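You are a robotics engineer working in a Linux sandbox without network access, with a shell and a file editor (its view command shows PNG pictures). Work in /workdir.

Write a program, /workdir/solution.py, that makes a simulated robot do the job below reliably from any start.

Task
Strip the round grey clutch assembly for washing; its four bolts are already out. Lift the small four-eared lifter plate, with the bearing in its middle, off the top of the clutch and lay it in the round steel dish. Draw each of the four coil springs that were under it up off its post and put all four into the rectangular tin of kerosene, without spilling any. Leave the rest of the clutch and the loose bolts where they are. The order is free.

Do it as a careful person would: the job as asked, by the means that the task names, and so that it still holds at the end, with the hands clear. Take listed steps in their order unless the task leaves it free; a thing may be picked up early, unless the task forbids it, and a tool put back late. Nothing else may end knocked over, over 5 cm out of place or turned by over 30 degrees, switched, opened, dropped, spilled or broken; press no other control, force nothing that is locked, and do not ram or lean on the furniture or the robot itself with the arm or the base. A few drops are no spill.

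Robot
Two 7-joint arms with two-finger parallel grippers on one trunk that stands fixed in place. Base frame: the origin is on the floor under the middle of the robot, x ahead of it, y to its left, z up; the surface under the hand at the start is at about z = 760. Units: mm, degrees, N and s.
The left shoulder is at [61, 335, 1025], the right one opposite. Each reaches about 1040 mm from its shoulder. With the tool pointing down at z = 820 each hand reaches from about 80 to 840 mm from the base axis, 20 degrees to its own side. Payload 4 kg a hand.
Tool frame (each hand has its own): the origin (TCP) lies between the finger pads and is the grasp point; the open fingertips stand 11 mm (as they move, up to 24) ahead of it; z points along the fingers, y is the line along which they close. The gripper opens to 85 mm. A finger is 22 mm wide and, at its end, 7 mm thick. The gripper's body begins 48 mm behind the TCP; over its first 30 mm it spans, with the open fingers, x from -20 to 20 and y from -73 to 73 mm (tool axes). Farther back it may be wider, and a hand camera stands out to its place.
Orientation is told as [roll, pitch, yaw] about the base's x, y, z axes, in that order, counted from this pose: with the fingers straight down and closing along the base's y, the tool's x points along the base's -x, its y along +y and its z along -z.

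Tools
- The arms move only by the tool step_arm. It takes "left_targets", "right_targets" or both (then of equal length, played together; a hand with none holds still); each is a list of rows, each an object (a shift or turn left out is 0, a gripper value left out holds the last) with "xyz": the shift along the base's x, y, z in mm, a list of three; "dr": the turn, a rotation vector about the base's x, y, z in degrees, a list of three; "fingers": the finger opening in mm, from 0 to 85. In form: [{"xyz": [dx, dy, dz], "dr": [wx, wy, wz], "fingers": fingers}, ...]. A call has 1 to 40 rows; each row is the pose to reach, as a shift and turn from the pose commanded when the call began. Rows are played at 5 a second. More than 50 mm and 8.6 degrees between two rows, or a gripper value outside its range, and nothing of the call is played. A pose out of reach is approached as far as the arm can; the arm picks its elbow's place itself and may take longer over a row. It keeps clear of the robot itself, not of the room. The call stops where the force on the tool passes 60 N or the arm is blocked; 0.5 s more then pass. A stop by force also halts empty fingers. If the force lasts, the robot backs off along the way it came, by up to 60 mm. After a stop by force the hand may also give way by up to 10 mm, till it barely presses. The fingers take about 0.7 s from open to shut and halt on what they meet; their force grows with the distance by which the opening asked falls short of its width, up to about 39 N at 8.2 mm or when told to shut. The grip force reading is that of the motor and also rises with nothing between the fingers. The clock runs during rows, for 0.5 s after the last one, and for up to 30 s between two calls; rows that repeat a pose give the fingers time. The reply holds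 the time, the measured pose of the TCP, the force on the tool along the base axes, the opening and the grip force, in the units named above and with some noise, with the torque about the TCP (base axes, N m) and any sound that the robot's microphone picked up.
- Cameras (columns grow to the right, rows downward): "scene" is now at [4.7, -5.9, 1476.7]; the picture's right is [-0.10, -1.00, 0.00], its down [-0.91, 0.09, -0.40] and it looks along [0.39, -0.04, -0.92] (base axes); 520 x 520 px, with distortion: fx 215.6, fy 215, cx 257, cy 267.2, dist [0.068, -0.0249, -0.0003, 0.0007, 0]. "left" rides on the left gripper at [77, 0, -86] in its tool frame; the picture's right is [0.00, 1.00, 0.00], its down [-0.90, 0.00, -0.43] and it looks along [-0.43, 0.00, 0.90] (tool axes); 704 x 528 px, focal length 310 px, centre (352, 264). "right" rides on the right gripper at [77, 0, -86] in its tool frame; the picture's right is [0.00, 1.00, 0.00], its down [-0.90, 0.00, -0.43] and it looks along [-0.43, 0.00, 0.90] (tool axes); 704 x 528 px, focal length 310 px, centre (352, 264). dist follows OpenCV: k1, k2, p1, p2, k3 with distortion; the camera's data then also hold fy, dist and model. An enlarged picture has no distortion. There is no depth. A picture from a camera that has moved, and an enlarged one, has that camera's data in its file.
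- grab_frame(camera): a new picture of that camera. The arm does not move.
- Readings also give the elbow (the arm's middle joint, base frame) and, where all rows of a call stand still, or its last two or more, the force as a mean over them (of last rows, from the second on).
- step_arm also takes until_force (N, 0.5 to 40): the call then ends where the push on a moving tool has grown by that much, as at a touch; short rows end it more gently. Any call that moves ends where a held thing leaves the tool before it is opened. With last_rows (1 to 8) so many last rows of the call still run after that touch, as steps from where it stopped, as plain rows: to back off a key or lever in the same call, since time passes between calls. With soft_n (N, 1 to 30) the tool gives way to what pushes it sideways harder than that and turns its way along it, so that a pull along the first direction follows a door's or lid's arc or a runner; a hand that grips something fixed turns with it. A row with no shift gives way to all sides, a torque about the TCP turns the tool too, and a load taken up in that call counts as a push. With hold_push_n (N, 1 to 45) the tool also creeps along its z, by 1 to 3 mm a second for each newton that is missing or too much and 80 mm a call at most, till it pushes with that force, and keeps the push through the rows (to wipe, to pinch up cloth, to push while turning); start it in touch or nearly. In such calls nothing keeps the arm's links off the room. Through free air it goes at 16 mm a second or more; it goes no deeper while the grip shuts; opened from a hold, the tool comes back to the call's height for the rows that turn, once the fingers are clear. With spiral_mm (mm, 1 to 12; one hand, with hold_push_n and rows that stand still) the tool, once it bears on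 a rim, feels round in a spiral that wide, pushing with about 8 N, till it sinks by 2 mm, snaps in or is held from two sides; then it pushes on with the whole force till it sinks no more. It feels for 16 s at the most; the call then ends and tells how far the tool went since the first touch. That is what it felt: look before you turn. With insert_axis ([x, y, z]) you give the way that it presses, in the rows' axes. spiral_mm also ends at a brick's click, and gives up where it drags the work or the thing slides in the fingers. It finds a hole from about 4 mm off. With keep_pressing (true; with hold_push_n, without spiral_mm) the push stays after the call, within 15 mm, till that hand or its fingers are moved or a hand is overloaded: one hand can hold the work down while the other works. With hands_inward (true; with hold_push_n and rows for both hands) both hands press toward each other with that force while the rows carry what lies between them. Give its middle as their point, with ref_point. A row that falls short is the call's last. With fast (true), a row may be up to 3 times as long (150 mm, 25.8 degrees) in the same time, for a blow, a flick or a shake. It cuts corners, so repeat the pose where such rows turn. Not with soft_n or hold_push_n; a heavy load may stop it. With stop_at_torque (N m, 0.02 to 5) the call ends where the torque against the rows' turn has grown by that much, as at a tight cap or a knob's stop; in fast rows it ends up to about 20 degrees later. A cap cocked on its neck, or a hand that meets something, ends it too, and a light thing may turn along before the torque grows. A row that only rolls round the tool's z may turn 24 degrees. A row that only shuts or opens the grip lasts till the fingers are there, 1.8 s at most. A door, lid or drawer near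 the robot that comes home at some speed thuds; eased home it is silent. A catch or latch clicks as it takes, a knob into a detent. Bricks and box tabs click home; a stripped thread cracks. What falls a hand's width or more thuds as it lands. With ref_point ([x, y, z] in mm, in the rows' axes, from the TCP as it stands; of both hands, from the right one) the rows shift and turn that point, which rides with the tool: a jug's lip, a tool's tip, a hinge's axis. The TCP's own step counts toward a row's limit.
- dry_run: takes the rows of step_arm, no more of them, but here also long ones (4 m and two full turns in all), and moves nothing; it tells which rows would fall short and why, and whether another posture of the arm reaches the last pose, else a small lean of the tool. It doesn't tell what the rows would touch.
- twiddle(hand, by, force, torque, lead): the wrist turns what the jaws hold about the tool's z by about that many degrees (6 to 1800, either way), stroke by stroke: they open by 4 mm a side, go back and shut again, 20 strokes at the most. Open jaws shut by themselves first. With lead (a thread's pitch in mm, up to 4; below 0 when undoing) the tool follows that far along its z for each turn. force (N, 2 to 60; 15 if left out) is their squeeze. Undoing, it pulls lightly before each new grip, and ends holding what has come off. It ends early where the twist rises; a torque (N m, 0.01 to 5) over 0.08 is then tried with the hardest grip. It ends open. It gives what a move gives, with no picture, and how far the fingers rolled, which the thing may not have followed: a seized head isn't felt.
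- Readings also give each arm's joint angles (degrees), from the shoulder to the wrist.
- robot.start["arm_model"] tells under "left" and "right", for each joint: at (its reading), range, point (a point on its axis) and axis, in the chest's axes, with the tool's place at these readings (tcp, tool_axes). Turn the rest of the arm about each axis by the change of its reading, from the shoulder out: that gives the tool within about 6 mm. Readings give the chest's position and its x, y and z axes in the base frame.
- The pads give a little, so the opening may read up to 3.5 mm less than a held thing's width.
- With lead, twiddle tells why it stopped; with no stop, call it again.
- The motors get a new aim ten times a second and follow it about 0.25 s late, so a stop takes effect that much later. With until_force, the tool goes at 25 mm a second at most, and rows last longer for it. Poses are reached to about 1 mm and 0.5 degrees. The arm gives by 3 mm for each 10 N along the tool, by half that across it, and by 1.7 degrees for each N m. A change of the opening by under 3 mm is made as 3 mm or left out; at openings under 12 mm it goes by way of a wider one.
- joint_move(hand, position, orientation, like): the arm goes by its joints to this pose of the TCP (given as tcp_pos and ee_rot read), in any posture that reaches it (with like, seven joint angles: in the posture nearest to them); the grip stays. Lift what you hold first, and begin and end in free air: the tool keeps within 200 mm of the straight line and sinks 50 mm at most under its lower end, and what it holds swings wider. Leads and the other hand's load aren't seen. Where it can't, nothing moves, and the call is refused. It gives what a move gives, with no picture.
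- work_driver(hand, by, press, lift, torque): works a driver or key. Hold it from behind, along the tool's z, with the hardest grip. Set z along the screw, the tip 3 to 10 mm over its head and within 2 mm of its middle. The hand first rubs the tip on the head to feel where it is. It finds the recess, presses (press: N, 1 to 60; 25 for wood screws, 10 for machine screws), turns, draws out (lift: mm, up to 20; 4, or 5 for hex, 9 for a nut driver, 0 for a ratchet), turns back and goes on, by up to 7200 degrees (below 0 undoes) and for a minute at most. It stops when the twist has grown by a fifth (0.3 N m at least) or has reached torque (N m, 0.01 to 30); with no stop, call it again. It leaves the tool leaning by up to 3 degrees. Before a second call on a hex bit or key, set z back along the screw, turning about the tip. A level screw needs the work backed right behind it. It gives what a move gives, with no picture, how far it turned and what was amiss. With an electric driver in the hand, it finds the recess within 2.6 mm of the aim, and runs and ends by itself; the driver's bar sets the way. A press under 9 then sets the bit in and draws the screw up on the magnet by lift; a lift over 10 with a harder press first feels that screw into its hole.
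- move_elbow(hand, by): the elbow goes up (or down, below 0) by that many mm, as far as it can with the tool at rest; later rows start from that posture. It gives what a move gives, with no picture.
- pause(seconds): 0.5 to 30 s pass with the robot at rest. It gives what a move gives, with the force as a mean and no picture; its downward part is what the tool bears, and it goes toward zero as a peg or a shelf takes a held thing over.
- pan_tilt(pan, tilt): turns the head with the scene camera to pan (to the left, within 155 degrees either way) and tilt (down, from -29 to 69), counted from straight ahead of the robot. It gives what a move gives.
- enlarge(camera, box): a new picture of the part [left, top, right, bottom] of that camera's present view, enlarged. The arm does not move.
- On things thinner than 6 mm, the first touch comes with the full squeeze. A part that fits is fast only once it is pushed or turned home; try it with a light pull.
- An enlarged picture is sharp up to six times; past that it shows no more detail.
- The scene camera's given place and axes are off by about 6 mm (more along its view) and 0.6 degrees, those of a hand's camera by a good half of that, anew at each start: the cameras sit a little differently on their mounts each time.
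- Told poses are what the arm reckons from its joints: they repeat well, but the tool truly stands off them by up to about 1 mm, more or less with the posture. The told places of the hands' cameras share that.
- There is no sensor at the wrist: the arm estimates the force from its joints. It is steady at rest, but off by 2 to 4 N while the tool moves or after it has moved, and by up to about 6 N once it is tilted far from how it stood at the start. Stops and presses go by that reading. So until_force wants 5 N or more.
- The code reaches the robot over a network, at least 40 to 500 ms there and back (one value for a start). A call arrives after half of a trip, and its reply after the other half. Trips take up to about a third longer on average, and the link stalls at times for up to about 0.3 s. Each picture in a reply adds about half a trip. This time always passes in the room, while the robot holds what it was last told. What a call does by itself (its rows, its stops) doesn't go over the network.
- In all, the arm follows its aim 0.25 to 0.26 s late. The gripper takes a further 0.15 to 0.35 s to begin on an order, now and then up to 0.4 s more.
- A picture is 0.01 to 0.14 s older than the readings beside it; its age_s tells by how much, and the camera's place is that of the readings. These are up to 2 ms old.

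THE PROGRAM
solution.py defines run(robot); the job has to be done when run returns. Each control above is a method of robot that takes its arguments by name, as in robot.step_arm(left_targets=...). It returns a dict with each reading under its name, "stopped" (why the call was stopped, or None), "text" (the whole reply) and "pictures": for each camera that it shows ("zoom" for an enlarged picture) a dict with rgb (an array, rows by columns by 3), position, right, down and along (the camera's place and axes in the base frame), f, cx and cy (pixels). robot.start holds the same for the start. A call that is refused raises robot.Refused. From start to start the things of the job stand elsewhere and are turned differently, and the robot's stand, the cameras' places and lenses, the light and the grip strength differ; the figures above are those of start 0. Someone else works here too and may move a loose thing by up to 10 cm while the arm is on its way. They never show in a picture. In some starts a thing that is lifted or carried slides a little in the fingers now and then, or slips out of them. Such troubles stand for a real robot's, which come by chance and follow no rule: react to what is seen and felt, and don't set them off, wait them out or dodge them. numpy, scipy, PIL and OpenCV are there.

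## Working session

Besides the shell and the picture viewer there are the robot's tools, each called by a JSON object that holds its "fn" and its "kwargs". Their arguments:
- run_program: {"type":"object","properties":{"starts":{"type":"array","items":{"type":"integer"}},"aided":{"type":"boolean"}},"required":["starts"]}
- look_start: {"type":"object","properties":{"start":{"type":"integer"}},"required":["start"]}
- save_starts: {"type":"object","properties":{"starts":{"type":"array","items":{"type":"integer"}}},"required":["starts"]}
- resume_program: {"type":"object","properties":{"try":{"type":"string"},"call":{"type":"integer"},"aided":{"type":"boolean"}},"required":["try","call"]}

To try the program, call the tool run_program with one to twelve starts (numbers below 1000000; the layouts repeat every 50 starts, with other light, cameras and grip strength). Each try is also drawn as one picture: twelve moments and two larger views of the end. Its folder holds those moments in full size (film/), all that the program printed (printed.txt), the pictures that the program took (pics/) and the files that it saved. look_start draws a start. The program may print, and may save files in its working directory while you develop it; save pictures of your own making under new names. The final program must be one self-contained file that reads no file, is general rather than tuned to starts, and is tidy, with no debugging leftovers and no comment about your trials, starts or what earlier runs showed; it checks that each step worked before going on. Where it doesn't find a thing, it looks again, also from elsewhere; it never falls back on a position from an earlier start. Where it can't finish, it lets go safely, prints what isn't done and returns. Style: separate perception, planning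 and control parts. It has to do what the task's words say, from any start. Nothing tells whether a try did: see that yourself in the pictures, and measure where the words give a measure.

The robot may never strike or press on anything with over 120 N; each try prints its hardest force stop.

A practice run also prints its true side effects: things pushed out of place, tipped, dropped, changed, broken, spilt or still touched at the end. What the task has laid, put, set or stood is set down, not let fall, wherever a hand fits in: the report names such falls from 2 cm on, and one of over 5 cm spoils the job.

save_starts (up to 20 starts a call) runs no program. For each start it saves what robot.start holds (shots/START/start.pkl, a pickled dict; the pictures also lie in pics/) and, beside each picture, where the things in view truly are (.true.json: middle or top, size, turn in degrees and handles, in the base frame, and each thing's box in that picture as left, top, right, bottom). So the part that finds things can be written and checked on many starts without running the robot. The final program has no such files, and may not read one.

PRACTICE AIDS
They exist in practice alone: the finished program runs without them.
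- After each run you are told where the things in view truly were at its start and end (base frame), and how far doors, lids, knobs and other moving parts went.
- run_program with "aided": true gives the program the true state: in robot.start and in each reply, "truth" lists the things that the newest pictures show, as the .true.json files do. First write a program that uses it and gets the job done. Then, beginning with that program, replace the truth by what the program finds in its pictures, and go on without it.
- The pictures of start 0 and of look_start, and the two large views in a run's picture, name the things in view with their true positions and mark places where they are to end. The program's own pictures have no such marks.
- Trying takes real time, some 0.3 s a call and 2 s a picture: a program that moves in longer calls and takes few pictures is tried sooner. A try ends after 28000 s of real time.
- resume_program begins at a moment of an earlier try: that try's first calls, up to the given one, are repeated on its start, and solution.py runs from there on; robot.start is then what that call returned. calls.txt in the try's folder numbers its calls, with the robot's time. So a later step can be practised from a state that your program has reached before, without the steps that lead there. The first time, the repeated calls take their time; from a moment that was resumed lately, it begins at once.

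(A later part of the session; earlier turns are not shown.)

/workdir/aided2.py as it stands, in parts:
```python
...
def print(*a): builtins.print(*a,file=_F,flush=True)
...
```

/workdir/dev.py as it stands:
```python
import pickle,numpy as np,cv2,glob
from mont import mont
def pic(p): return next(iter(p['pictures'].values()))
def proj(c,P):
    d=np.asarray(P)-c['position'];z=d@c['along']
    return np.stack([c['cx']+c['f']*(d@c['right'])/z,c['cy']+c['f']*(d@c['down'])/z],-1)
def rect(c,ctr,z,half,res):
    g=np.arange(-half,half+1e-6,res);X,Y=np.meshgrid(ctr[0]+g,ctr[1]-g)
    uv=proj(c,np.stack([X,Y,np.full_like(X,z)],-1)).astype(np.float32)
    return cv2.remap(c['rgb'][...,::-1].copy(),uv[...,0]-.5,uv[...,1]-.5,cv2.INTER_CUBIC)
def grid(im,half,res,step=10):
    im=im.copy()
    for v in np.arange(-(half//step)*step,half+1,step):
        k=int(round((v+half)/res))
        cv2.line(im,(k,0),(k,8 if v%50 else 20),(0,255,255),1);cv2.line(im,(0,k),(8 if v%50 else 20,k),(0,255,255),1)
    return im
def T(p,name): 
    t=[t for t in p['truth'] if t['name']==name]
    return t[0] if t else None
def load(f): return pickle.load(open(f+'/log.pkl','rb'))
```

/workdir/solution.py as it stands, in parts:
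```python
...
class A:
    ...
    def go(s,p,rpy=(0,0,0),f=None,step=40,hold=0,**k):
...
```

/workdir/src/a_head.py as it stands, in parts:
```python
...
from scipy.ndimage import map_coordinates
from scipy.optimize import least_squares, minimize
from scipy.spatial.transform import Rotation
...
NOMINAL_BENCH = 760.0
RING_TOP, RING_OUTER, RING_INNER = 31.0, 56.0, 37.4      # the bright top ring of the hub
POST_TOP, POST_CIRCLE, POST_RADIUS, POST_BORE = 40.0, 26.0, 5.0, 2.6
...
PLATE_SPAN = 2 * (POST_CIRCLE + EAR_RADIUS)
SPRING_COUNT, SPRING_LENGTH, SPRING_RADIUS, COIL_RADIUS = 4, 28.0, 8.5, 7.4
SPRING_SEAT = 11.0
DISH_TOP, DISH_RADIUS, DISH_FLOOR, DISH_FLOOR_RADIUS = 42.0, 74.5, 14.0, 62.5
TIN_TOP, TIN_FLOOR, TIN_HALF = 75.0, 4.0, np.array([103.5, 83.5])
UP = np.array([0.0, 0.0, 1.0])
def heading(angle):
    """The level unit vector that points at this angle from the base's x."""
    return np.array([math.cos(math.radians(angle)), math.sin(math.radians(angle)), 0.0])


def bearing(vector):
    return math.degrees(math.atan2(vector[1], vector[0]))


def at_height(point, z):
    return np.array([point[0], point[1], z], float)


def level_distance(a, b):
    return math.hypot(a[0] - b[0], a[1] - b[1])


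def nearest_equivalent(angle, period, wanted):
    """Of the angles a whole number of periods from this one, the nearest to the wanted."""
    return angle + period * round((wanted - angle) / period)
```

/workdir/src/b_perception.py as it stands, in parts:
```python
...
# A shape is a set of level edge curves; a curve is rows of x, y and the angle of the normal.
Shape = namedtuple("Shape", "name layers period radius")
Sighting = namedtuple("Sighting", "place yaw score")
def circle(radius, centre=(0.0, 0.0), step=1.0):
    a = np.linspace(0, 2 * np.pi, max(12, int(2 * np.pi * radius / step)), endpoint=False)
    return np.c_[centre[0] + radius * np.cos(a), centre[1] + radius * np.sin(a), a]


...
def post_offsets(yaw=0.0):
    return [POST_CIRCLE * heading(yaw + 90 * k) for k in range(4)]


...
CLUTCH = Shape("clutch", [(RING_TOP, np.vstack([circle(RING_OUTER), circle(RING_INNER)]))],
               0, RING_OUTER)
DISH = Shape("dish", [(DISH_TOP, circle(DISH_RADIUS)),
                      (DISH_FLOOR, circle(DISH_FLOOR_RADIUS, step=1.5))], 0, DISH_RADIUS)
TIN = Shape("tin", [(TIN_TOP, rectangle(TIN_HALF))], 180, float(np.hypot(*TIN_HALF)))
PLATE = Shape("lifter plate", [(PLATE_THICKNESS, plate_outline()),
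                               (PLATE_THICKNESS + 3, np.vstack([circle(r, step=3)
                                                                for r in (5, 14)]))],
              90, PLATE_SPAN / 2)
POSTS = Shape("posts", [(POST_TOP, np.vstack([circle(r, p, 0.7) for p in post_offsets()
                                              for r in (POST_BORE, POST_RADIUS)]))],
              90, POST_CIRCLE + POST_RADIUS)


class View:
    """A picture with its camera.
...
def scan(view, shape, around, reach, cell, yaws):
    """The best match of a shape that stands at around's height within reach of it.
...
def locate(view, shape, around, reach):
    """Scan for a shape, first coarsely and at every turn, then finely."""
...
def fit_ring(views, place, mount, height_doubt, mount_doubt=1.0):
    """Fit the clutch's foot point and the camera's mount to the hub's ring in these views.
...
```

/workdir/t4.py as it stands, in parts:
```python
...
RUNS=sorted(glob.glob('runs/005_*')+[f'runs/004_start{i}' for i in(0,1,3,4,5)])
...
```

View /workdir/m1.png

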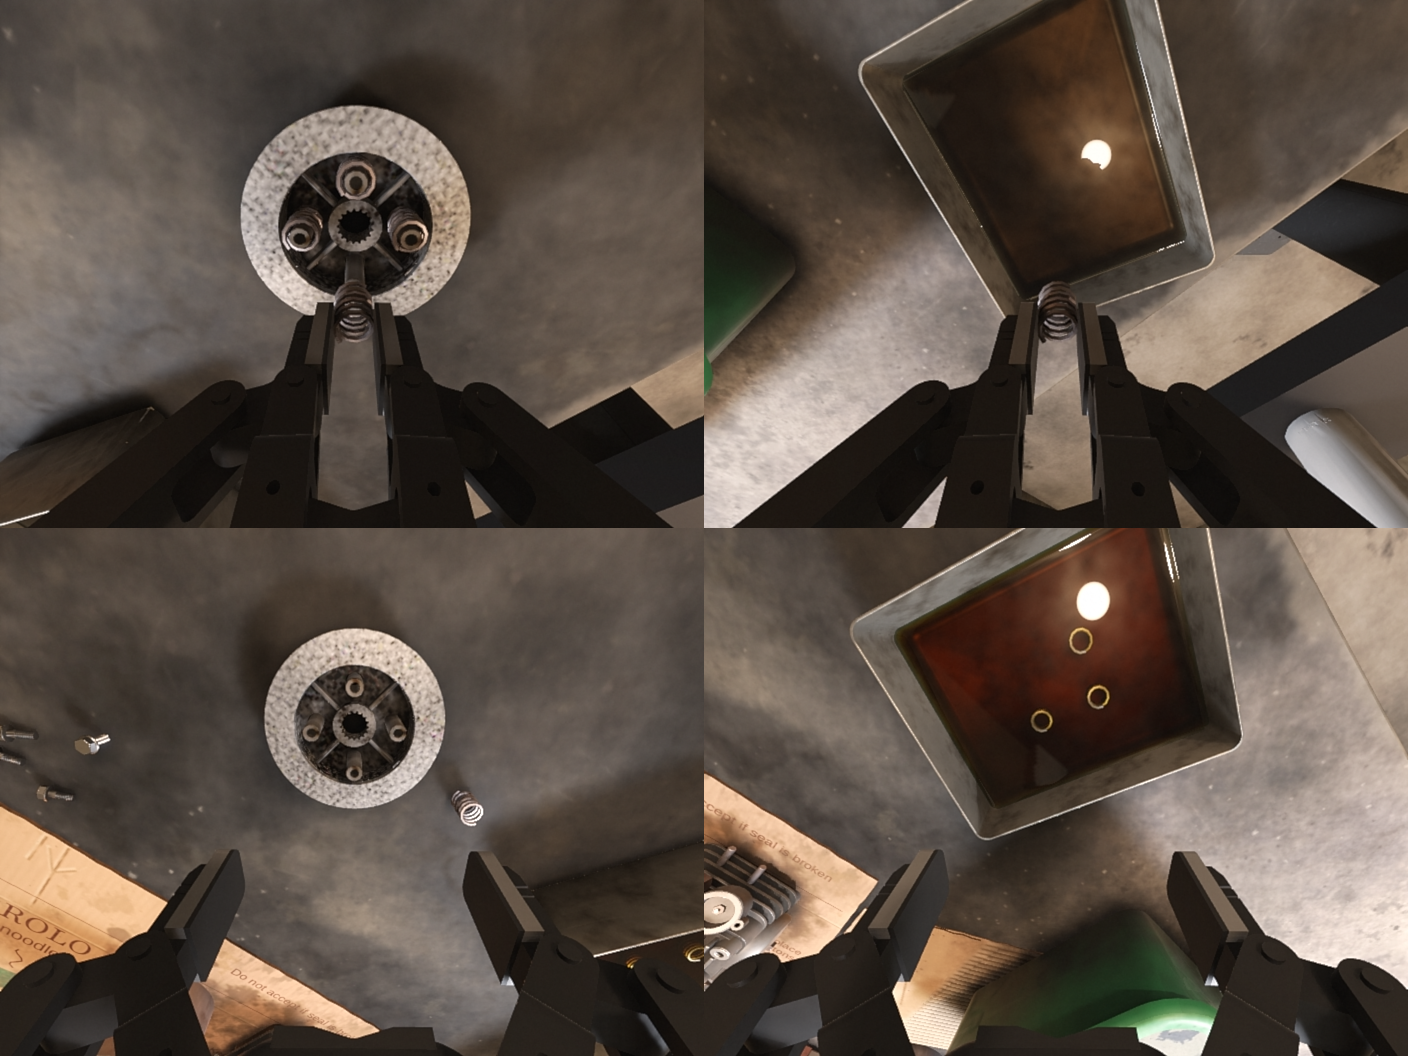

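```bash
cd /workdir && python3 - <<'E'
import pickle
s=pickle.load(open('shots/0/start.pkl','rb'))
print(s['arm_model']['left'])
for k in range(20):
    s=pickle.load(open(f'shots/{k}/start.pkl','rb'))
    print(k,s['chest position'],s['left_tcp_pos'],s['left_ee_rot'],s['left_joint angles'][:3],s['right_tcp_pos'],s['right_joint angles'][:3])
E
cat > t7.py <<'E'
from t4 import *
def one(f):
    L=load(f);out=[]
    for h in('right','left'):
        v=[l for l in L if l[0]=='cal' and l[1]==h];c0=at_height(T(v[-1][3],'ribbed clutch hub')['centre'],760)
        vs=[View(pic(l[3]),opening=l[2][h+'_opening']) for l in v]
        for hd in(.5,3,10):
            c,m,e=fit_ring(vs,c0+[3,-3,0],np.zeros(6),hd)
            out.append((hd,level_distance(c,c0),abs(c[2]-760),e))
    return out
if __name__=='__main__':
    cv2.setNumThreads(1);D=collections.defaultdict(list)
    for o in Pool(2).imap(one,RUNS):
        for k,*v in o: D[k].append(v)
    for k,v in D.items(): print(k,np.median(v,0).round(2),np.max(v,0).round(2))
E
python3 t7.py; grep -n "left the tool" -B8 runs/005_start2/log.txt | cut -c1-220
```

```text
{'at': [5.37, 18.11, -29.36, 84.14, 8.92, 80.08, 144.98], 'range': [[-175.0, 175.0], [-126.0, 126.0], [-175.0, 175.0], [2.0, 145.0], [-175.0, 175.0], [-117.0, 117.0], [-175.0, 175.0]], 'point': [[60.0, 330.0, -128.4], [60.5, 335.3, 0.0], [126.2, 335.6, 200.0], [187.9, 324.2, 400.9], [352.5, 201.1, 365.9], [437.8, 141.0, 347.6], [437.7, 140.9, 180.2]], 'axis': [[0.0, 0.0, -1.0], [0.0935, 0.9956, 0.0], [0.3095, -0.0291, 0.9504], [0.5454, 0.8242, -0.1524], [0.8065, -0.5656, -0.1724], [0.5742, 0.8187, 0.0003], [0.0, 0.0003, -1.0]], 'slides': [False, False, False, False, False, False, False], 'tcp': [437.7, 141.0, 38.1], 'tool_axes': [[-1.0, 0.0004, 0.0], [0.0004, 1.0, 0.0003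], [0.0, 0.0003, -1.0]]}
0 [0.2, 0.0, 1024.9] [437.7, 141.0, 1063.0] [0.0, 0.0, 0.0] [5.4, 18.1, -29.4] [464.4, -282.5, 1078.5] [-40.1, 30.9, -77.8]
1 [-0.1, -0.1, 1024.8] [432.4, 156.5, 1068.0] [0.0, 0.0, 0.0] [-9.4, 20.1, -48.6] [397.5, -231.7, 1133.2] [-42.6, 21.2, -84.2]
2 [0.1, -0.2, 1024.8] [415.9, 196.4, 1098.2] [0.0, -0.1, 0.0] [-2.7, 11.0, -28.6] [438.4, -138.3, 1103.6] [3.3, 18.3, -33.8]
3 [-0.1, -0.1, 1024.8] [424.2, 176.9, 1109.9] [0.0, 0.0, 0.0] [-1.9, 13.6, -32.2] [423.7, -177.3, 1144.9] [-2.9, 13.8, -34.4]
4 [0.0, 0.1, 1024.9] [484.6, 246.1, 1056.3] [0.0, 0.0, 0.0] [-10.3, 19.9, -30.6] [447.5, -105.1, 1126.0] [16.3, 20.0, -21.3]
5 [0.1, 0.0, 1024.8] [491.0, 233.9, 1049.6] [-0.1, -0.1, 0.1] [-24.8, 29.8, -61.3] [432.4, -156.4, 1058.7] [-5.5, 18.8, -42.1]
6 [-0.1, 0.1, 1024.9] [439.0, 136.6, 1116.7] [0.0, 0.0, 0.0] [2.2, 18.8, -36.4] [460.2, -290.4, 1098.7] [-42.4, 32.3, -83.6]
7 [0.1, 0.0, 1024.9] [431.8, 157.6, 1051.4] [0.0, 0.0, 0.0] [2.1, 16.8, -30.4] [425.0, -175.0, 1103.0] [-15.3, 18.1, -53.3]
8 [-0.0, -0.1, 1024.8] [386.6, 249.4, 1122.8] [0.0, -0.1, 0.0] [125.0, -28.6, 76.0] [446.2, -109.1, 1098.4] [13.5, 20.0, -24.3]
9 [0.1, -0.1, 1024.7] [433.6, 152.5, 1130.7] [0.0, -0.2, 0.0] [4.4, 15.8, -29.4] [421.9, -183.2, 1117.3] [-18.5, 17.8, -56.6]
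10 [0.2, 0.1, 1024.8] [419.2, 189.1, 1135.6] [0.0, 0.0, 0.0] [-9.3, 13.3, -40.3] [358.4, -114.3, 1146.9] [32.1, 7.6, -4.3]
11 [0.1, -0.1, 1024.9] [518.7, 352.7, 1054.7] [-0.1, -0.1, 0.0] [132.5, -45.4, 90.1] [429.1, -165.0, 1137.0] [-1.3, 15.4, -35.1]
12 [-0.0, 0.0, 1024.7] [362.2, 102.1, 1143.3] [0.1, 0.0, 0.0] [36.8, 8.9, 0.0] [413.2, -200.4, 1085.9] [-15.5, 13.3, -45.0]
13 [-0.2, 0.1, 1024.6] [418.3, 190.9, 1109.0] [-0.1, -0.1, 0.0] [-28.4, 23.7, -74.6] [428.3, -166.3, 1066.0] [-9.8, 18.2, -46.1]
14 [0.1, 0.0, 1024.8] [416.4, 194.2, 1081.5] [0.0, 0.0, -0.1] [-11.1, 13.3, -40.3] [408.6, -211.6, 1109.9] [-36.2, 25.3, -83.5]
15 [-0.1, 0.1, 1024.8] [439.6, 132.4, 1119.8] [0.0, 0.0, 0.0] [6.3, 18.3, -31.0] [476.1, -262.3, 1072.8] [-33.3, 29.4, -69.9]
16 [0.1, -0.2, 1024.8] [467.2, 277.2, 1058.6] [0.0, 0.1, 0.0] [-25.8, 20.0, -46.6] [422.0, -182.6, 1101.8] [-17.7, 17.6, -54.8]
17 [0.1, 0.2, 1024.7] [433.5, 153.9, 1119.7] [0.0, 0.0, 0.0] [-6.2, 18.6, -45.5] [439.9, -134.8, 1079.2] [-0.7, 20.3, -40.5]
18 [-0.0, 0.0, 1024.6] [450.2, 93.9, 1077.5] [0.0, 0.1, -0.1] [16.9, 21.6, -21.5] [407.3, -213.5, 1127.8] [-36.0, 22.6, -80.7]
19 [-0.1, 0.1, 1024.8] [428.0, 168.8, 1082.9] [0.0, 0.0, 0.0] [-4.0, 15.7, -36.9] [432.2, -156.4, 1146.7] [-0.4, 16.6, -36.4]
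0.5 [0.87 0.04 0.26] [1.64 0.16 0.4 ]
3 [0.87 0.87 0.26] [1.64 3.51 0.39]
10 [0.86 1.95 0.25] [1.64 7.99 0.4 ]
63-    hover [(' plate', [667.0, -315.0, 778.0], -90.0, 0), ('spring', [668.0, -19.0, 785.0], -90.0, 0), ('sh tin', [589.0, 334.0, 797.0], -22.0, 0), ('spring', [668.0, 18.0, 785.0], -90.0, 0), ('spring', [632.0, -19.0, 
64-go 89.0 [668.5, -18.0, 820.1] [0.1, -0.4, 135.1] F [1.8, -0.2, 1.7] w 29.5 0.0 []
65-go 91.3 [668.6, -18.8, 814.9] [-0.2, 0.0, 135.1] F [1.3, 0.0, 3.7] w 29.5 0.3 ["stopped in row 8 (left hand): the force on the tool changed by as much as was asked; the commanded pose now lies on the row's line, as fa
66-go 92.2 [668.3, -18.6, 815.9] [-0.3, 0.0, 135.1] F [1.9, 0.0, 1.7] w 29.5 0.1 []
67-grip 94.0 [668.4, -18.5, 816.3] [0.0, 0.5, 134.6] F [1.6, 0.1, 0.8] w 17.2 41.9 []
68-go 96.5 [668.4, -18.3, 852.5] [-0.1, -0.4, 135.0] F [1.7, -0.2, 0.0] w 17.2 41.9 []
69-    drawn [(' plate', [667.0, -315.0, 778.0], -90.0, 0), ('spring', [668.0, -18.0, 821.0], -90.0, 1), ('sh tin', [589.0, 334.0, 797.0], -22.0, 0), ('spring', [668.0, 18.0, 785.0], -90.0, 0), ('spring', [632.0, -18.0, 
70-go 98.2 [667.8, -18.3, 899.3] [-0.3, 0.3, 135.0] F [-0.1, -0.3, 0.8] w 17.2 41.4 []
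71:go 100.3 [622.9, 142.8, 926.1] [0.0, 0.6, 135.3] F [0.1, -1.8, 0.7] w 0.0 33.5 ['heard: thud', 'stopped in row 7 (left hand): the held thing left the tool; the commanded pose is now the measured one']
```

```bash
cd /workdir && python3 - <<'E'
import re
s=open('src/a_head.py').read()
s=s.replace("from scipy.optimize import least_squares, minimize","from scipy.optimize import least_squares")
open('src/a_head.py','w').write(s)
s=open('src/b_perception.py').read()
s=s.replace('''Shape = namedtuple("Shape", "name layers period radius")''','''# It looks the same after a turn by period, and counts as seen from the score "sure" on.
Shape = namedtuple("Shape", "name layers period radius sure")''')
s=s.replace('''               0, RING_OUTER)
''','''               0, RING_OUTER, 0.68)
''')
s=s.replace("0, DISH_RADIUS)","0, DISH_RADIUS, 0.56)")
s=s.replace("180, float(np.hypot(*TIN_HALF)))","180, float(np.hypot(*TIN_HALF)), 0.76)")
s=s.replace("90, PLATE_SPAN / 2)","90, PLATE_SPAN / 2, 0.56)")
s=s.replace('''              90, POST_CIRCLE + POST_RADIUS)
''','''              90, POST_CIRCLE + POST_RADIUS, 0.55)
SEATED_SPRING = Shape("spring", [(SPRING_SEAT + SPRING_LENGTH - 1,
                                  np.vstack([circle(r, step=0.7)
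                                             for r in (SPRING_BORE, SPRING_RADIUS)]))],
                      0, SPRING_RADIUS + 0.5, 0.55)
''')
s+='''

def seen(view, shape, around, reach):
    """The shape's sighting within reach of a place, or None."""
    sighting = locate(view, shape, around, reach)
    return sighting if sighting.score >= shape.sure else None


def still_there(view, shape, sighting):
    """A fresh sighting if the picture, which may show just a part, bears out the old one."""
    yaws = sighting.yaw + np.linspace(-2, 2, 5) if shape.period else [0.0]
    fresh = scan(view, shape, sighting.place, 6, shape.radius / 80, yaws)
    return fresh if fresh.score >= 0.8 * shape.sure else None


def posts_with_springs(view, clutch):
    """The foot points of the posts that still carry a spring; None if they aren't seen."""
    posts = seen(view, POSTS, clutch, 2)
    if posts is None:
        return None
    feet = [clutch + offset for offset in post_offsets(posts.yaw)]
    return [foot for foot in feet
            if scan(view, SEATED_SPRING, foot, 1.2, 0.4, [0.0]).score >= SEATED_SPRING.sure]
'''
open('src/b_perception.py','w').write(s)
s=open('src/a_head.py').read()
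s=s.replace('''SPRING_COUNT, SPRING_LENGTH, SPRING_RADIUS, COIL_RADIUS = 4, 28.0, 8.5, 7.4
SPRING_SEAT = 11.0
''','''SPRING_COUNT, SPRING_LENGTH, SPRING_RADIUS, SPRING_BORE = 4, 28.0, 8.5, 6.3
SPRING_SEAT = 11.0
''')
open('src/a_head.py','w').write(s)
E
cat > src/c_planning.py <<'E'


# ======================================================================================
# Planning
# ======================================================================================

SIDE_SIGN = {"left": 1, "right": -1}
WRIST_BEHIND, WRIST_REACH = 309.5, 724.0
CAMERA_BEHIND, CAMERA_ABOVE = 77.0, 86.0
FINGER_WIDTH, FINGER_THICKNESS, WIDEST_OPENING = 22.0, 7.0, 85.0
LOW_LOOK, HIGH_LOOK, REST_HEIGHT = 115.0, 260.0, 340.0      # of the TCP, above the bench
EASY_POSTURE = [0, 25, 0, 70, 0, 85, 145]

# A Grasp puts the fingertips round "tips", and they shut from opening to width. Before that
# they feel for a floor that lies "gap" below, unless gap is None. What they then hold
# reaches "hang" below the tips and "radius" about its middle.
Grasp = namedtuple("Grasp", "tips yaw opening width gap hang radius")


def shoulder(side):
    return np.array([60.0, 330.0 * SIDE_SIGN[side], 1025.0])


def rest_point(side, bench):
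    return np.array([520.0, 300.0 * SIDE_SIGN[side], bench + REST_HEIGHT])


def nearer_side(place):
    return "left" if place[1] > 0 else "right"


def fingertip_lead(opening):
    """How far the fingertips stand ahead of the TCP: they swing on links."""
    link = 57.15
    return 24.3 - link + math.sqrt(link ** 2 - (opening / 2 - 5) ** 2)


def tool_turn(side, point, yaw):
    """The hand's turn from pointing straight down: by yaw, and leaning outward only as
    far as the reach needs at this point and a little above it."""
    outward = np.asarray(point) + 45 * UP - shoulder(side)
    hinge = np.cross(heading(bearing(outward)), UP)
    for lean in np.arange(0, 45, 0.5):
        turn = Rotation.from_rotvec(lean * hinge, degrees=True) \
            * Rotation.from_euler("z", yaw, degrees=True)
        if np.linalg.norm(outward + turn.apply(WRIST_BEHIND * UP)) < WRIST_REACH:
            break
    return turn


def tcp_for(side, point, yaw, ahead):
    """The TCP's place that brings a point so far ahead of it to the given point."""
    return point + tool_turn(side, point + ahead * UP, yaw).apply(ahead * UP)


def tip_sag(turn, opening):
    """How far a leaning hand's lowest fingertip corner lies under the middle of the tips."""
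    across, closing = np.abs(turn.apply(np.eye(3)[:2])[:, 2])
    return across * FINGER_WIDTH / 2 + closing * (opening / 2 + FINGER_THICKNESS)


def vantage(place, yaw, height):
    """The TCP's place, so high above a thing's foot, that shows it clear of the fingers."""
    return place + height * UP + (CAMERA_BEHIND - 0.2 * (height + CAMERA_ABOVE)) * heading(yaw)


def search_vantages(side, place):
    """Places and yaws to look for a thing from, the handiest first."""
    sign = SIDE_SIGN[side]
    for shift, yaw, height in (((0, 0, 0), None, HIGH_LOOK), ((0, 0, 0), 90 * sign, REST_HEIGHT),
                               ((-60, 200, 0), 20 * sign, REST_HEIGHT),
                               ((-60, -200, 0), 20 * sign, REST_HEIGHT)):
        yield place + shift, yaw, height


def plate_yaw(side):
    return 50.0 * SIDE_SIGN[side]


def spring_yaw(side, place):
    """The fingers close across the line of reach, so that a lean can't cock the spring."""
    return nearest_equivalent(bearing(place - shoulder(side)), 180, 150 * SIDE_SIGN[side])


def plate_grasp(side, plate, floor):
    """Across the tips of two opposite ears, over a floor at the given height."""
    gap = max(plate.place[2] - 2.5 - floor, 0.7)
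    return Grasp(at_height(plate.place, floor + gap),
                 nearest_equivalent(plate.yaw, 90, plate_yaw(side)), WIDEST_OPENING, PLATE_SPAN,
                 gap, max(0.0, floor + gap - plate.place[2]), PLATE_SPAN / 2)


def seated_spring_grasp(side, foot):
    """By the coils that stand above the hub's ring."""
    gap = 0.8
    return Grasp(foot + (RING_TOP + gap) * UP, spring_yaw(side, foot), 30.0, 2 * SPRING_RADIUS,
                 gap, RING_TOP + gap - SPRING_SEAT, SPRING_LENGTH / 2)


def tin_spot(tin, number):
    """Places on the tin's floor, far enough from each other and the walls for the fingers."""
    along, across = ((22, 22), (22, -22), (-22, 22), (-22, -22),
                     (58, 0), (-58, 0))[number % 6]
    return tin.place + along * heading(tin.yaw) + across * heading(tin.yaw + 90) + TIN_FLOOR * UP
E
cat > src/d_control.py <<'E'


# ======================================================================================
# Control
# ======================================================================================

class Mishap(Exception):
    """A step didn't work; looking again and another try may mend it."""


class Dropped(Mishap):
    """The held thing has left the fingers."""


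class Arm:
    """One arm with its hand and camera. Every move is checked."""

    TOUCH_FORCE = 6.0
    ROWS_PER_CALL = 20

    def __init__(self, robot, side):
        self.robot, self.side = robot, side
        self.mount, self.calibrated = np.zeros(6), False
        self.load = None
        self._note(robot.start)
        self.yaw = float(robot.start[side + "_ee_rot"][2])

    def _note(self, reply, aim=None):
        """Take the readings, and reckon the commanded pose from them and the last aim."""
        self.tcp = np.array(reply[self.side + "_tcp_pos"], float)
        self.turn = Rotation.from_euler("xyz", reply[self.side + "_ee_rot"], degrees=True)
        self.opening = reply[self.side + "_opening"]
        reached = aim is not None and np.linalg.norm(aim - self.tcp) < 2.5
        self.commanded = (aim + self.tcp) / 2 if reached else self.tcp

    def _play(self, points, turns, fingers=None, **options):
        """Play one call through these poses; tells whether it ran to its end."""
        rows = [{"xyz": (point - self.commanded).tolist(),
                 "dr": (turn * self.turn.inv()).as_rotvec(degrees=True).tolist()}
                for point, turn in zip(points, turns)]
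        if fingers is not None:
            rows = [dict(row, fingers=fingers) for row in rows]
        reply = self.robot.step_arm(**{self.side + "_targets": rows}, **options)
        self._note(reply, None if reply["stopped"] else points[-1])
        if self.load is not None and self.opening < 0.5 * self.load.width:
            self.load = None
            raise Dropped("the part slipped out of the fingers")
        return not reply["stopped"]

    def unfold(self, point):
        """Go by the joints into a posture that leaves room for all later moves."""
        try:
            self._note(self.robot.joint_move(hand=self.side, position=point.tolist(),
                                             orientation=[0, 0, 0], like=EASY_POSTURE))
            self.yaw = 0.0
        except self.robot.Refused:
            self.glide(point, 0.0)

    def glide(self, point, yaw, step=None, fingers=None):
        """Move in a straight line through free air."""
        step = step or (25 if self.load else 40)
        start, start_yaw = self.commanded, self.yaw
        rows = math.ceil(max(1, np.linalg.norm(point - start) / step, abs(yaw - start_yaw) / 7))
        shares = np.arange(1, rows + 1) / rows
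        for first in range(0, rows, self.ROWS_PER_CALL):
            part = shares[first:first + self.ROWS_PER_CALL]
            points = [start + share * (point - start) for share in part]
            yaws = start_yaw + part * (yaw - start_yaw)
            try:
                free = self._play(points, [tool_turn(self.side, p, y)
                                           for p, y in zip(points, yaws)], fingers)
            finally:
                self.yaw = nearest_equivalent(self.turn.as_euler("xyz", degrees=True)[2],
                                              360, yaws[-1])
            if not free or np.linalg.norm(points[-1] - self.tcp) > 8:
                raise Mishap(f"the {self.side} hand didn't get where it was sent")

    def rise(self, height, step):
        """Move straight up to this height without turning."""
        rows = math.ceil((height - self.commanded[2]) / step)
        if rows > 0:
            points = np.linspace(self.commanded, at_height(self.commanded, height), rows + 1)[1:]
            if not self._play(points, [self.turn] * rows):
                raise Mishap(f"the {self.side} hand was held back")

    def lower(self, point, beyond):
        """Move straight down to a point and so far beyond it, slowly at the end, till the
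        hand touches. Gives how far above the point it touched, or None."""
        slow = min(point[2] + 9, self.tcp[2])
        heights = np.r_[np.arange(slow, self.tcp[2] - 1, 5.0)[::-1],
                        np.linspace(slow, point[2] - beyond, math.ceil((9 + beyond) / 1.5) + 1)[1:]]
        turn = tool_turn(self.side, point, self.yaw)
        for first in range(0, len(heights), 40):
            points = [at_height(point, z) for z in heights[first:first + 40]]
            if not self._play(points, [turn] * len(points), until_force=self.TOUCH_FORCE):
                return self.tcp[2] - point[2]
        return None

    def set_fingers(self, opening):
        reply = self.robot.step_arm(**{self.side + "_targets": [{"fingers": opening}] * 2})
        self._note(reply, self.commanded)

    def release(self, opening):
        self.load = None
        self.set_fingers(opening)
        if self.opening < opening - 4:
            raise Mishap("the fingers didn't open")

    def look(self, box=None):
        if box is None:
            picture = self.robot.grab_frame(camera=self.side)["pictures"][self.side]
        else:
            picture = self.robot.enlarge(camera=self.side, box=box)["pictures"]["zoom"]
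        hidden = None
        if self.load is not None:
            below = fingertip_lead(self.opening) + self.load.hang / 3
            hidden = (self.tcp - self.turn.apply(below * UP), self.load.radius)
        return View(picture, self.mount, self.opening, hidden)
E
cat > src/e_job.py <<'E'


# ======================================================================================
# The job
# ======================================================================================

class Job:
    """Ties perception, planning and control together, and keeps what is known and done."""

    MOVED_AT_MOST = 140.0
    TRIES = 5

    def __init__(self, robot):
        self.robot = robot
        self.arms = {side: Arm(robot, side) for side in SIDE_SIGN}
        self.bench, self.bench_felt = NOMINAL_BENCH, False
        self.sightings = {}
        self.plate_done = False
        self.springs_done, self.spots_used = 0, 0
        self.lost_at = []

    # ---- getting about ---------------------------------------------------------------

    def clear_height(self, arm):
        """The TCP's height at which hand and load pass over the tin, the tallest thing."""
        return self.bench + TIN_TOP + 40 + (arm.load.hang if arm.load else 0)

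    def travel(self, arm, point, yaw, fingers=None):
        """Go up, if need be, and then over to a point at or above the clear height."""
        clear = self.clear_height(arm)
        if arm.tcp[2] < clear - 5:
            arm.rise(clear, 20)
        arm.glide(at_height(point, max(point[2], clear)), yaw, fingers=fingers)

    def rest(self, arm):
        point = rest_point(arm.side, self.bench)
        if np.linalg.norm(arm.tcp - point) > 30:
            self.travel(arm, point, arm.yaw)

    def arm_for(self, container):
        """The arm on the container's side, with the other one out of its way."""
        side = nearer_side(self.place_of(container))
        for other in self.arms.values():
            if other.side != side:
                self.rest(other)
        return self.arms[side]

    # ---- looking ---------------------------------------------------------------------

    def place_of(self, shape):
        return at_height(self.sightings[shape.name].place, self.bench)

    def view_of(self, arm, place, yaw, height):
        self.travel(arm, vantage(place, yaw, height), yaw, None if arm.load else WIDEST_OPENING)
        return arm.look()

    def survey(self):
        """Find the clutch, the dish and the tin with both hands' cameras."""
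        for arm in self.arms.values():
            arm.unfold(rest_point(arm.side, self.bench))
        shapes = (CLUTCH, DISH, TIN)
        for shift, yaw in (((0, 0, 0), 0), ((60, -160, 0), 0), ((0, 180, 0), 30),
                           ((140, 0, -40), 90), ((-120, 0, 0), 60)):
            for arm in self.arms.values():
                sign = SIDE_SIGN[arm.side]
                point = rest_point(arm.side, self.bench) + np.multiply(shift, (1, sign, 1))
                if any(shift):
                    self.travel(arm, point, yaw * sign)
                view = arm.look()
                self.rest(arm)
                for shape in shapes:
                    found = seen(view, shape, at_height(point, self.bench), 550)
                    known = self.sightings.get(shape.name)
                    if found and (known is None or found.score > known.score):
                        self.sightings[shape.name] = found
            if len(self.sightings) == len(shapes):
                return
        raise Mishap("not found: " + ", ".join(s.name for s in shapes
                                               if s.name not in self.sightings))

    def search(self, arm, shape):
        """Find a thing anew from high up, and from elsewhere if need be."""
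        last = self.place_of(shape)
        for place, yaw, height in search_vantages(arm.side, last):
            view = self.view_of(arm, place, arm.yaw if yaw is None else yaw, height)
            found = seen(view, shape, last, 2 * self.MOVED_AT_MOST)
            if found:
                self.sightings[shape.name] = found
                return found
        raise Mishap(f"the {shape.name} is not to be seen")

    def view_of_clutch(self, arm, yaw, height=LOW_LOOK):
        """A picture from above the clutch, following it if it has been moved."""
        for _ in range(self.TRIES):
            last = self.place_of(CLUTCH)
            view = self.view_of(arm, last, yaw, height)
            found = seen(view, CLUTCH, last, self.MOVED_AT_MOST) or self.search(arm, CLUTCH)
            self.sightings[CLUTCH.name] = found
            if level_distance(found.place, last) < 25:
                return view
        raise Mishap("the clutch isn't where it was just seen")

    def measure_clutch(self, arm, yaw):
        """A close picture of the clutch, and the clutch's exact place. At a hand's first
        visit, pictures from two sides also tell how its camera truly sits."""
        views = []
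        if not arm.calibrated:
            other_yaw = yaw + 90 * SIDE_SIGN[arm.side] * (1 if abs(yaw) < 100 else -1)
            views = [self.view_of_clutch(arm, other_yaw, height) for height in (200, LOW_LOOK)]
        views.append(self.view_of_clutch(arm, yaw))
        place, mount, misfit = fit_ring(views, self.place_of(CLUTCH), arm.mount,
                                        height_doubt=0.5 if self.bench_felt else 2.0,
                                        mount_doubt=0.01 if arm.calibrated else 1.0)
        arm.calibrated = misfit < 0.8
        if not arm.calibrated:
            raise Mishap("the pictures of the clutch don't agree")
        arm.mount = mount
        if not self.bench_felt:
            self.bench = place[2]
        self.sightings[CLUTCH.name] = self.sightings[CLUTCH.name]._replace(place=place)
        return views[-1], self.place_of(CLUTCH)

    # ---- taking and setting down -----------------------------------------------------

    def take(self, arm, grasp):
        """Come down round a part, shut the fingers on it and draw it straight up."""
        lead = fingertip_lead(grasp.width)
        hold = tcp_for(arm.side, grasp.tips, grasp.yaw, lead)
        hold[2] += tip_sag(tool_turn(arm.side, hold, grasp.yaw), grasp.width)
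        self.travel(arm, hold, grasp.yaw, grasp.opening)
        if grasp.gap is None:
            if (arm.lower(hold, 0) or 0) > 3:
                raise Mishap("the fingers met something on their way down")
        else:
            lift = grasp.gap + lead - fingertip_lead(grasp.opening)
            early = arm.lower(hold - lift * UP, 10)
            if early is None or abs(early) > (4.5 if self.bench_felt else 8):
                raise Mishap("the fingers didn't touch down where they should")
            if not self.bench_felt:
                self.bench, self.bench_felt = self.bench + early, True
            arm.rise(arm.tcp[2] + lift, 10)
        arm.set_fingers(0)
        if not -4.5 < arm.opening - grasp.width < 3:
            arm.release(grasp.opening)
            raise Mishap("the fingers didn't shut on the part")
        arm.load = grasp
        arm.rise(arm.tcp[2] + grasp.hang + 14, 4)

    def set_down(self, arm, spot):
        """Lower the load till it bears on the floor at this spot, and only then let go."""
        load = arm.load
        point = tcp_for(arm.side, spot + load.hang * UP, arm.yaw, fingertip_lead(load.width))
        self.travel(arm, point, arm.yaw)
        early = arm.lower(point, 12)
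        if early is None or early > 15:
            raise Mishap("the part didn't touch down where it should")
        arm.release(load.opening)
        arm.rise(self.clear_height(arm), 15)

    def deliver(self, arm, container, next_spot):
        """Carry the load to its container, see that this is still there, and set it down."""
        for _ in range(self.TRIES):
            try:
                known = self.sightings[container.name]._replace(place=self.place_of(container))
                self.travel(arm, known.place + 15 * heading(arm.yaw), arm.yaw)
                view = arm.look()
                fresh = still_there(view, container, known)
                if fresh is None:
                    self.search(arm, container)
                    continue
                self.sightings[container.name] = fresh
                self.set_down(arm, next_spot(fresh))
                return
            except Dropped:
                raise
            except Mishap as mishap:
                if arm.load is None:
                    raise
                print(f"Trying again: {mishap}.")
        self.put_back(arm)
        raise Mishap(f"no way into the {container.name}")

    def put_back(self, arm):
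        """Set the load down where it was taken from."""
        load = arm.load
        point = tcp_for(arm.side, load.tips, load.yaw, fingertip_lead(load.width))
        self.travel(arm, point, load.yaw)
        arm.lower(point, 45)
        arm.release(load.opening)
        arm.rise(self.clear_height(arm), 15)

    # ---- the lifter plate ------------------------------------------------------------

    def plate_in_dish(self, arm):
        dish = self.place_of(DISH)
        view = self.view_of(arm, dish, arm.yaw, 160)
        dish = (seen(view, DISH, dish, self.MOVED_AT_MOST) or self.search(arm, DISH))
        self.sightings[DISH.name] = dish
        return seen(view, PLATE, dish.place + DISH_FLOOR * UP, 35) is not None

    def stow_plate(self):
        arm = self.arm_for(DISH)
        for _ in range(self.TRIES):
            try:
                self.search(arm, DISH)
                view, clutch = self.measure_clutch(arm, plate_yaw(arm.side))
                plate = seen(view, PLATE, clutch + POST_TOP * UP, 8)
                if plate is None:
                    raise Mishap("the lifter plate isn't seen on the clutch")
                self.take(arm, plate_grasp(arm.side, plate, self.bench + RING_TOP))
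                self.deliver(arm, DISH, lambda dish: dish.place + DISH_FLOOR * UP)
                self.plate_done = self.plate_in_dish(arm)
                if self.plate_done:
                    return
            except Dropped as mishap:
                print(f"Trying again: {mishap}.")
                DEV_DROP(self, arm)
                return
            except Mishap as mishap:
                print(f"Trying again: {mishap}.")

    # ---- the springs -----------------------------------------------------------------

    def next_tin_spot(self, tin):
        self.spots_used += 1
        return tin_spot(tin, self.spots_used - 1)

    def stow_springs(self):
        arm = self.arm_for(TIN)
        self.search(arm, TIN)
        for _ in range(SPRING_COUNT + 2 * self.TRIES):
            try:
                yaw = spring_yaw(arm.side, self.place_of(CLUTCH))
                view, clutch = self.measure_clutch(arm, yaw)
                feet = posts_with_springs(view, clutch)
                if feet is None:
                    raise Mishap("the posts aren't seen")
                if not feet:
                    return
                foot = min(feet, key=lambda foot: level_distance(foot, self.place_of(TIN)))
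                self.take(arm, seated_spring_grasp(arm.side, foot))
                self.deliver(arm, TIN, self.next_tin_spot)
                self.springs_done += 1
            except Dropped as mishap:
                print(f"Trying again: {mishap}.")
                DEV_DROP(self, arm)
            except Mishap as mishap:
                print(f"Trying again: {mishap}.")

    # ---- the whole -------------------------------------------------------------------

    def work(self):
        self.survey()
        self.stow_plate()
        self.stow_springs()

    def withdraw(self):
        for arm in self.arms.values():
            try:
                if arm.load is not None:
                    self.put_back(arm)
                self.rest(arm)
            except (Mishap, self.robot.Refused) as mishap:
                print(f"The {arm.side} hand isn't clear: {mishap}.")

    def report(self):
        if not self.plate_done:
            print("Not done: the lifter plate isn't in the dish.")
        if self.springs_done < SPRING_COUNT:
            print(f"Not done: {self.springs_done} of {SPRING_COUNT} springs are in the tin.")
        if self.plate_done and self.springs_done >= SPRING_COUNT:
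            print("Done: the lifter plate lies in the dish and the springs are in the tin.")


def run(robot):
    job = Job(robot)
    try:
        job.work()
    except (Mishap, robot.Refused) as mishap:
        print(f"Stopping: {mishap}.")
    job.withdraw()
    job.report()
E
cat > src/z_dev.py <<'E'


# ---------------------------------------------------------------- development wrapper
import pickle as _pickle, builtins as _b, time as _time, traceback as _tb
_F = open('log.txt', 'w')
_LOG = []
def _log(*a): _b.print(*a, file=_F, flush=True)
def print(*a): _b.print(*a); _log('PRINT', *a)
CONFIG = {}
#CONFIG#

class _Proxy:
    def __init__(s, r):
        s._r = r; s.start = r.start; s.Refused = r.Refused; s.last = r.start; s.n = 0; s.tag = ''
    def __getattr__(s, name):
        f = getattr(s._r, name)
        def call(**k):
            s.n += 1
            try: o = f(**k)
            except s.Refused as e:
                _log(s.n, name, 'REFUSED', e); raise
            if name in ('grab_frame', 'enlarge'):
                _LOG.append((s.tag or _tb.extract_stack()[-4].name, k['camera'], s.last, o)); _log(s.n, name, k, len(_LOG) - 1)
            else:
                s.last = o
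                h = 'left' if 'left_targets' in k or k.get('hand') == 'left' else 'right'
                extra = [l[:110] for l in o['text'].split('\n') if not l.startswith(('left', 'right', 'clock', 'chest', 'head', 'truth'))]
                who = '/'.join(x.name for x in _tb.extract_stack()[-5:-1] if x.name != '_play')
                _log(s.n, who, h[0], o['clock'], o[h + '_tcp_pos'], o[h + '_ee_rot'], 'F', o[h + '_wrist_force'], 'w', o[h + '_opening'], 'j', [round(j) for j in o[h + '_joint angles']], extra)
                if extra and not any('changed by as much' in e for e in extra): _b.print(s.n, who, o[h + '_tcp_pos'], [e[:70] for e in extra])
            return o
        return call

def DEV_DROP(job, arm):
    p = at_height(arm.tcp, job.bench)
    job.robot.tag = 'drop'
    for yaw, h in ((arm.yaw, 260), (arm.yaw, 160), (arm.yaw - 90 * np.sign(abs(arm.yaw) - 100) * SIDE_SIGN[arm.side], 160)):
        job.view_of(arm, p, yaw, h)
    job.robot.tag = ''

for _n in ('locate', 'still_there', 'fit_ring'):
    def _wrap(f, n):
        def g(*a, **k):
            t = _time.process_time(); r = f(*a, **k)
            if n == 'fit_ring': _log('   ring', r[0].round(1), r[1].round(2), round(r[2], 2))
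            else: _log('   ', n, a[1].name, None if r is None else (r.place.round(1), round(r.yaw, 1), round(r.score, 2)), 't%.1f' % (_time.process_time() - t))
            return r
        return g
    globals()[_n] = _wrap(globals()[_n], _n)

_run = run
def run(robot):
    p = _Proxy(robot)
    try: _run(p)
    finally:
        _b.print('clock', p.last['clock'], 'calls', p.n)
        if CONFIG.get('pickle', True): _pickle.dump(_LOG, open('log.pkl', 'wb'))
E
cat > build.sh <<'E'
#!/bin/bash
# build.sh [dev ["python config line"]]
cd /workdir
cat src/a_head.py src/b_perception.py src/c_planning.py src/d_control.py src/e_job.py > P.py
if [ "$1" = dev ]; then
  python3 - "$2" <<'X'
import sys
open('solution.py','w').write(open('P.py').read()+open('src/z_dev.py').read().replace('#CONFIG#',sys.argv[1]))
X
else cp P.py solution.py; fi
python3 -m py_compile solution.py && wc -l solution.py
E
chmod +x build.sh; ./build.sh dev; df -h /workdir | tail -1; du -sh runs
```

```text
877 solution.py
/dev/vda        252G  2.5G   79G   4% /
1.1G	runs
```

{"fn": "run_program", "kwargs": {"starts": [8,2]}}

```text
start 8: the program ran to its end; ended at 174 s after 92 calls; force stops 0; side effects: none; picture: runs/006_start8/film.png
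truly, at the start (base frame, mm): clutch lifter plate middle [600.0, 49.0, 804.0], turned -90.0 degrees; parts dish top [491.0, -210.0, 774.0], turned 59.0 degrees; worn clutch spring middle [618.0, 31.0, 785.0], turned -90.0 degrees; kerosene wash tin middle [478.0, 317.0, 797.0], turned -130.0 degrees; worn clutch spring middle [618.0, 68.0, 785.0], turned -90.0 degrees; worn clutch spring middle [582.0, 68.0, 785.0], turned -90.0 degrees; worn clutch spring middle [582.0, 31.0, 785.0], turned -90.0 degrees; steel parts dish middle [491.0, -210.0, 781.0], turned 59.0 degrees; lifter bearing ring middle [600.0, 50.0, 804.0], turned to 0.0 degrees (shut 0.0, open 360.0); ribbed clutch hub middle [600.0, 50.0, 778.0], turned -90.0 degrees; clutch pressure plate middle [600.0, 50.0, 780.0], turned -90.0 degrees; clutch bolt middle [740.0, -69.0, 771.0], turned -90.0 degrees
truly, at the end (base frame, mm): clutch lifter plate middle [491.0, -211.0, 778.0], turned -90.0 degrees; parts dish top [491.0, -210.0, 774.0], turned 59.0 degrees; kerosene wash tin middle [478.0, 317.0, 797.0], turned -130.0 degrees; lifter bearing ring middle [491.0, -210.0, 778.0], turned to 0.0 degrees (shut 0.0, open 360.0); steel parts dish middle [491.0, -210.0, 781.0], turned 59.0 degrees; ribbed clutch hub middle [600.0, 50.0, 778.0], turned -90.0 degrees; clutch pressure plate middle [600.0, 50.0, 780.0], turned -90.0 degrees
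truly, parts that move: lifter bearing ring turns from 0 (shut) to 360 (open) degrees: 0 at the start, 0 to 0 on the way, 0 at the end; main bearing ring turns from 0 (shut) to 360 (open) degrees: 0 at the start, 0 to 0 on the way, 0 at the end; connecting rod turns from 0 (shut) to 360 (open) degrees: 0 at the start, 0 to 0 on the way, 0 at the end
Done: the lifter plate lies in the dish and the springs are in the tin.
clock 174.0 calls 92

start 2: the program ran to its end; ended at 194 s after 96 calls; force stops 0; side effects: none; picture: runs/006_start2/film.png
truly, at the start (base frame, mm): clutch lifter plate middle [650.0, -1.0, 804.0], turned -90.0 degrees; parts dish top [667.0, -313.0, 774.0], turned 146.0 degrees; worn clutch spring middle [668.0, -19.0, 785.0], turned -90.0 degrees; kerosene wash tin middle [589.0, 334.0, 797.0], turned -22.0 degrees; worn clutch spring middle [668.0, 18.0, 785.0], turned -90.0 degrees; worn clutch spring middle [632.0, 18.0, 785.0], turned -90.0 degrees; worn clutch spring middle [632.0, -19.0, 785.0], turned -90.0 degrees; lifter bearing ring middle [650.0, 0.0, 804.0], turned to 0.0 degrees (shut 0.0, open 360.0); ribbed clutch hub middle [650.0, 0.0, 778.0], turned -90.0 degrees; clutch pressure plate middle [650.0, 0.0, 780.0], turned -90.0 degrees; steel parts dish middle [667.0, -313.0, 781.0], turned 146.0 degrees
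truly, at the end (base frame, mm): clutch lifter plate middle [666.0, -314.0, 778.0], turned -93.0 degrees; parts dish top [667.0, -313.0, 774.0], turned 146.0 degrees; kerosene wash tin middle [589.0, 334.0, 797.0], turned -22.0 degrees; lifter bearing ring middle [666.0, -313.0, 778.0], turned to -0.2 degrees (shut 0.0, open 360.0); steel parts dish middle [667.0, -313.0, 781.0], turned 146.0 degrees
truly, parts that move: lifter bearing ring turns from 0 (shut) to 360 (open) degrees: 0 at the start, -0.2 to 0.1 on the way, -0.2 at the end; main bearing ring turns from 0 (shut) to 360 (open) degrees: 0 at the start, 0 to 0 on the way, 0 at the end; connecting rod turns from 0 (shut) to 360 (open) degrees: 0 at the start, 0 to 0 on the way, 0 at the end
Done: the lifter plate lies in the dish and the springs are in the tin.
clock 193.8 calls 96
```

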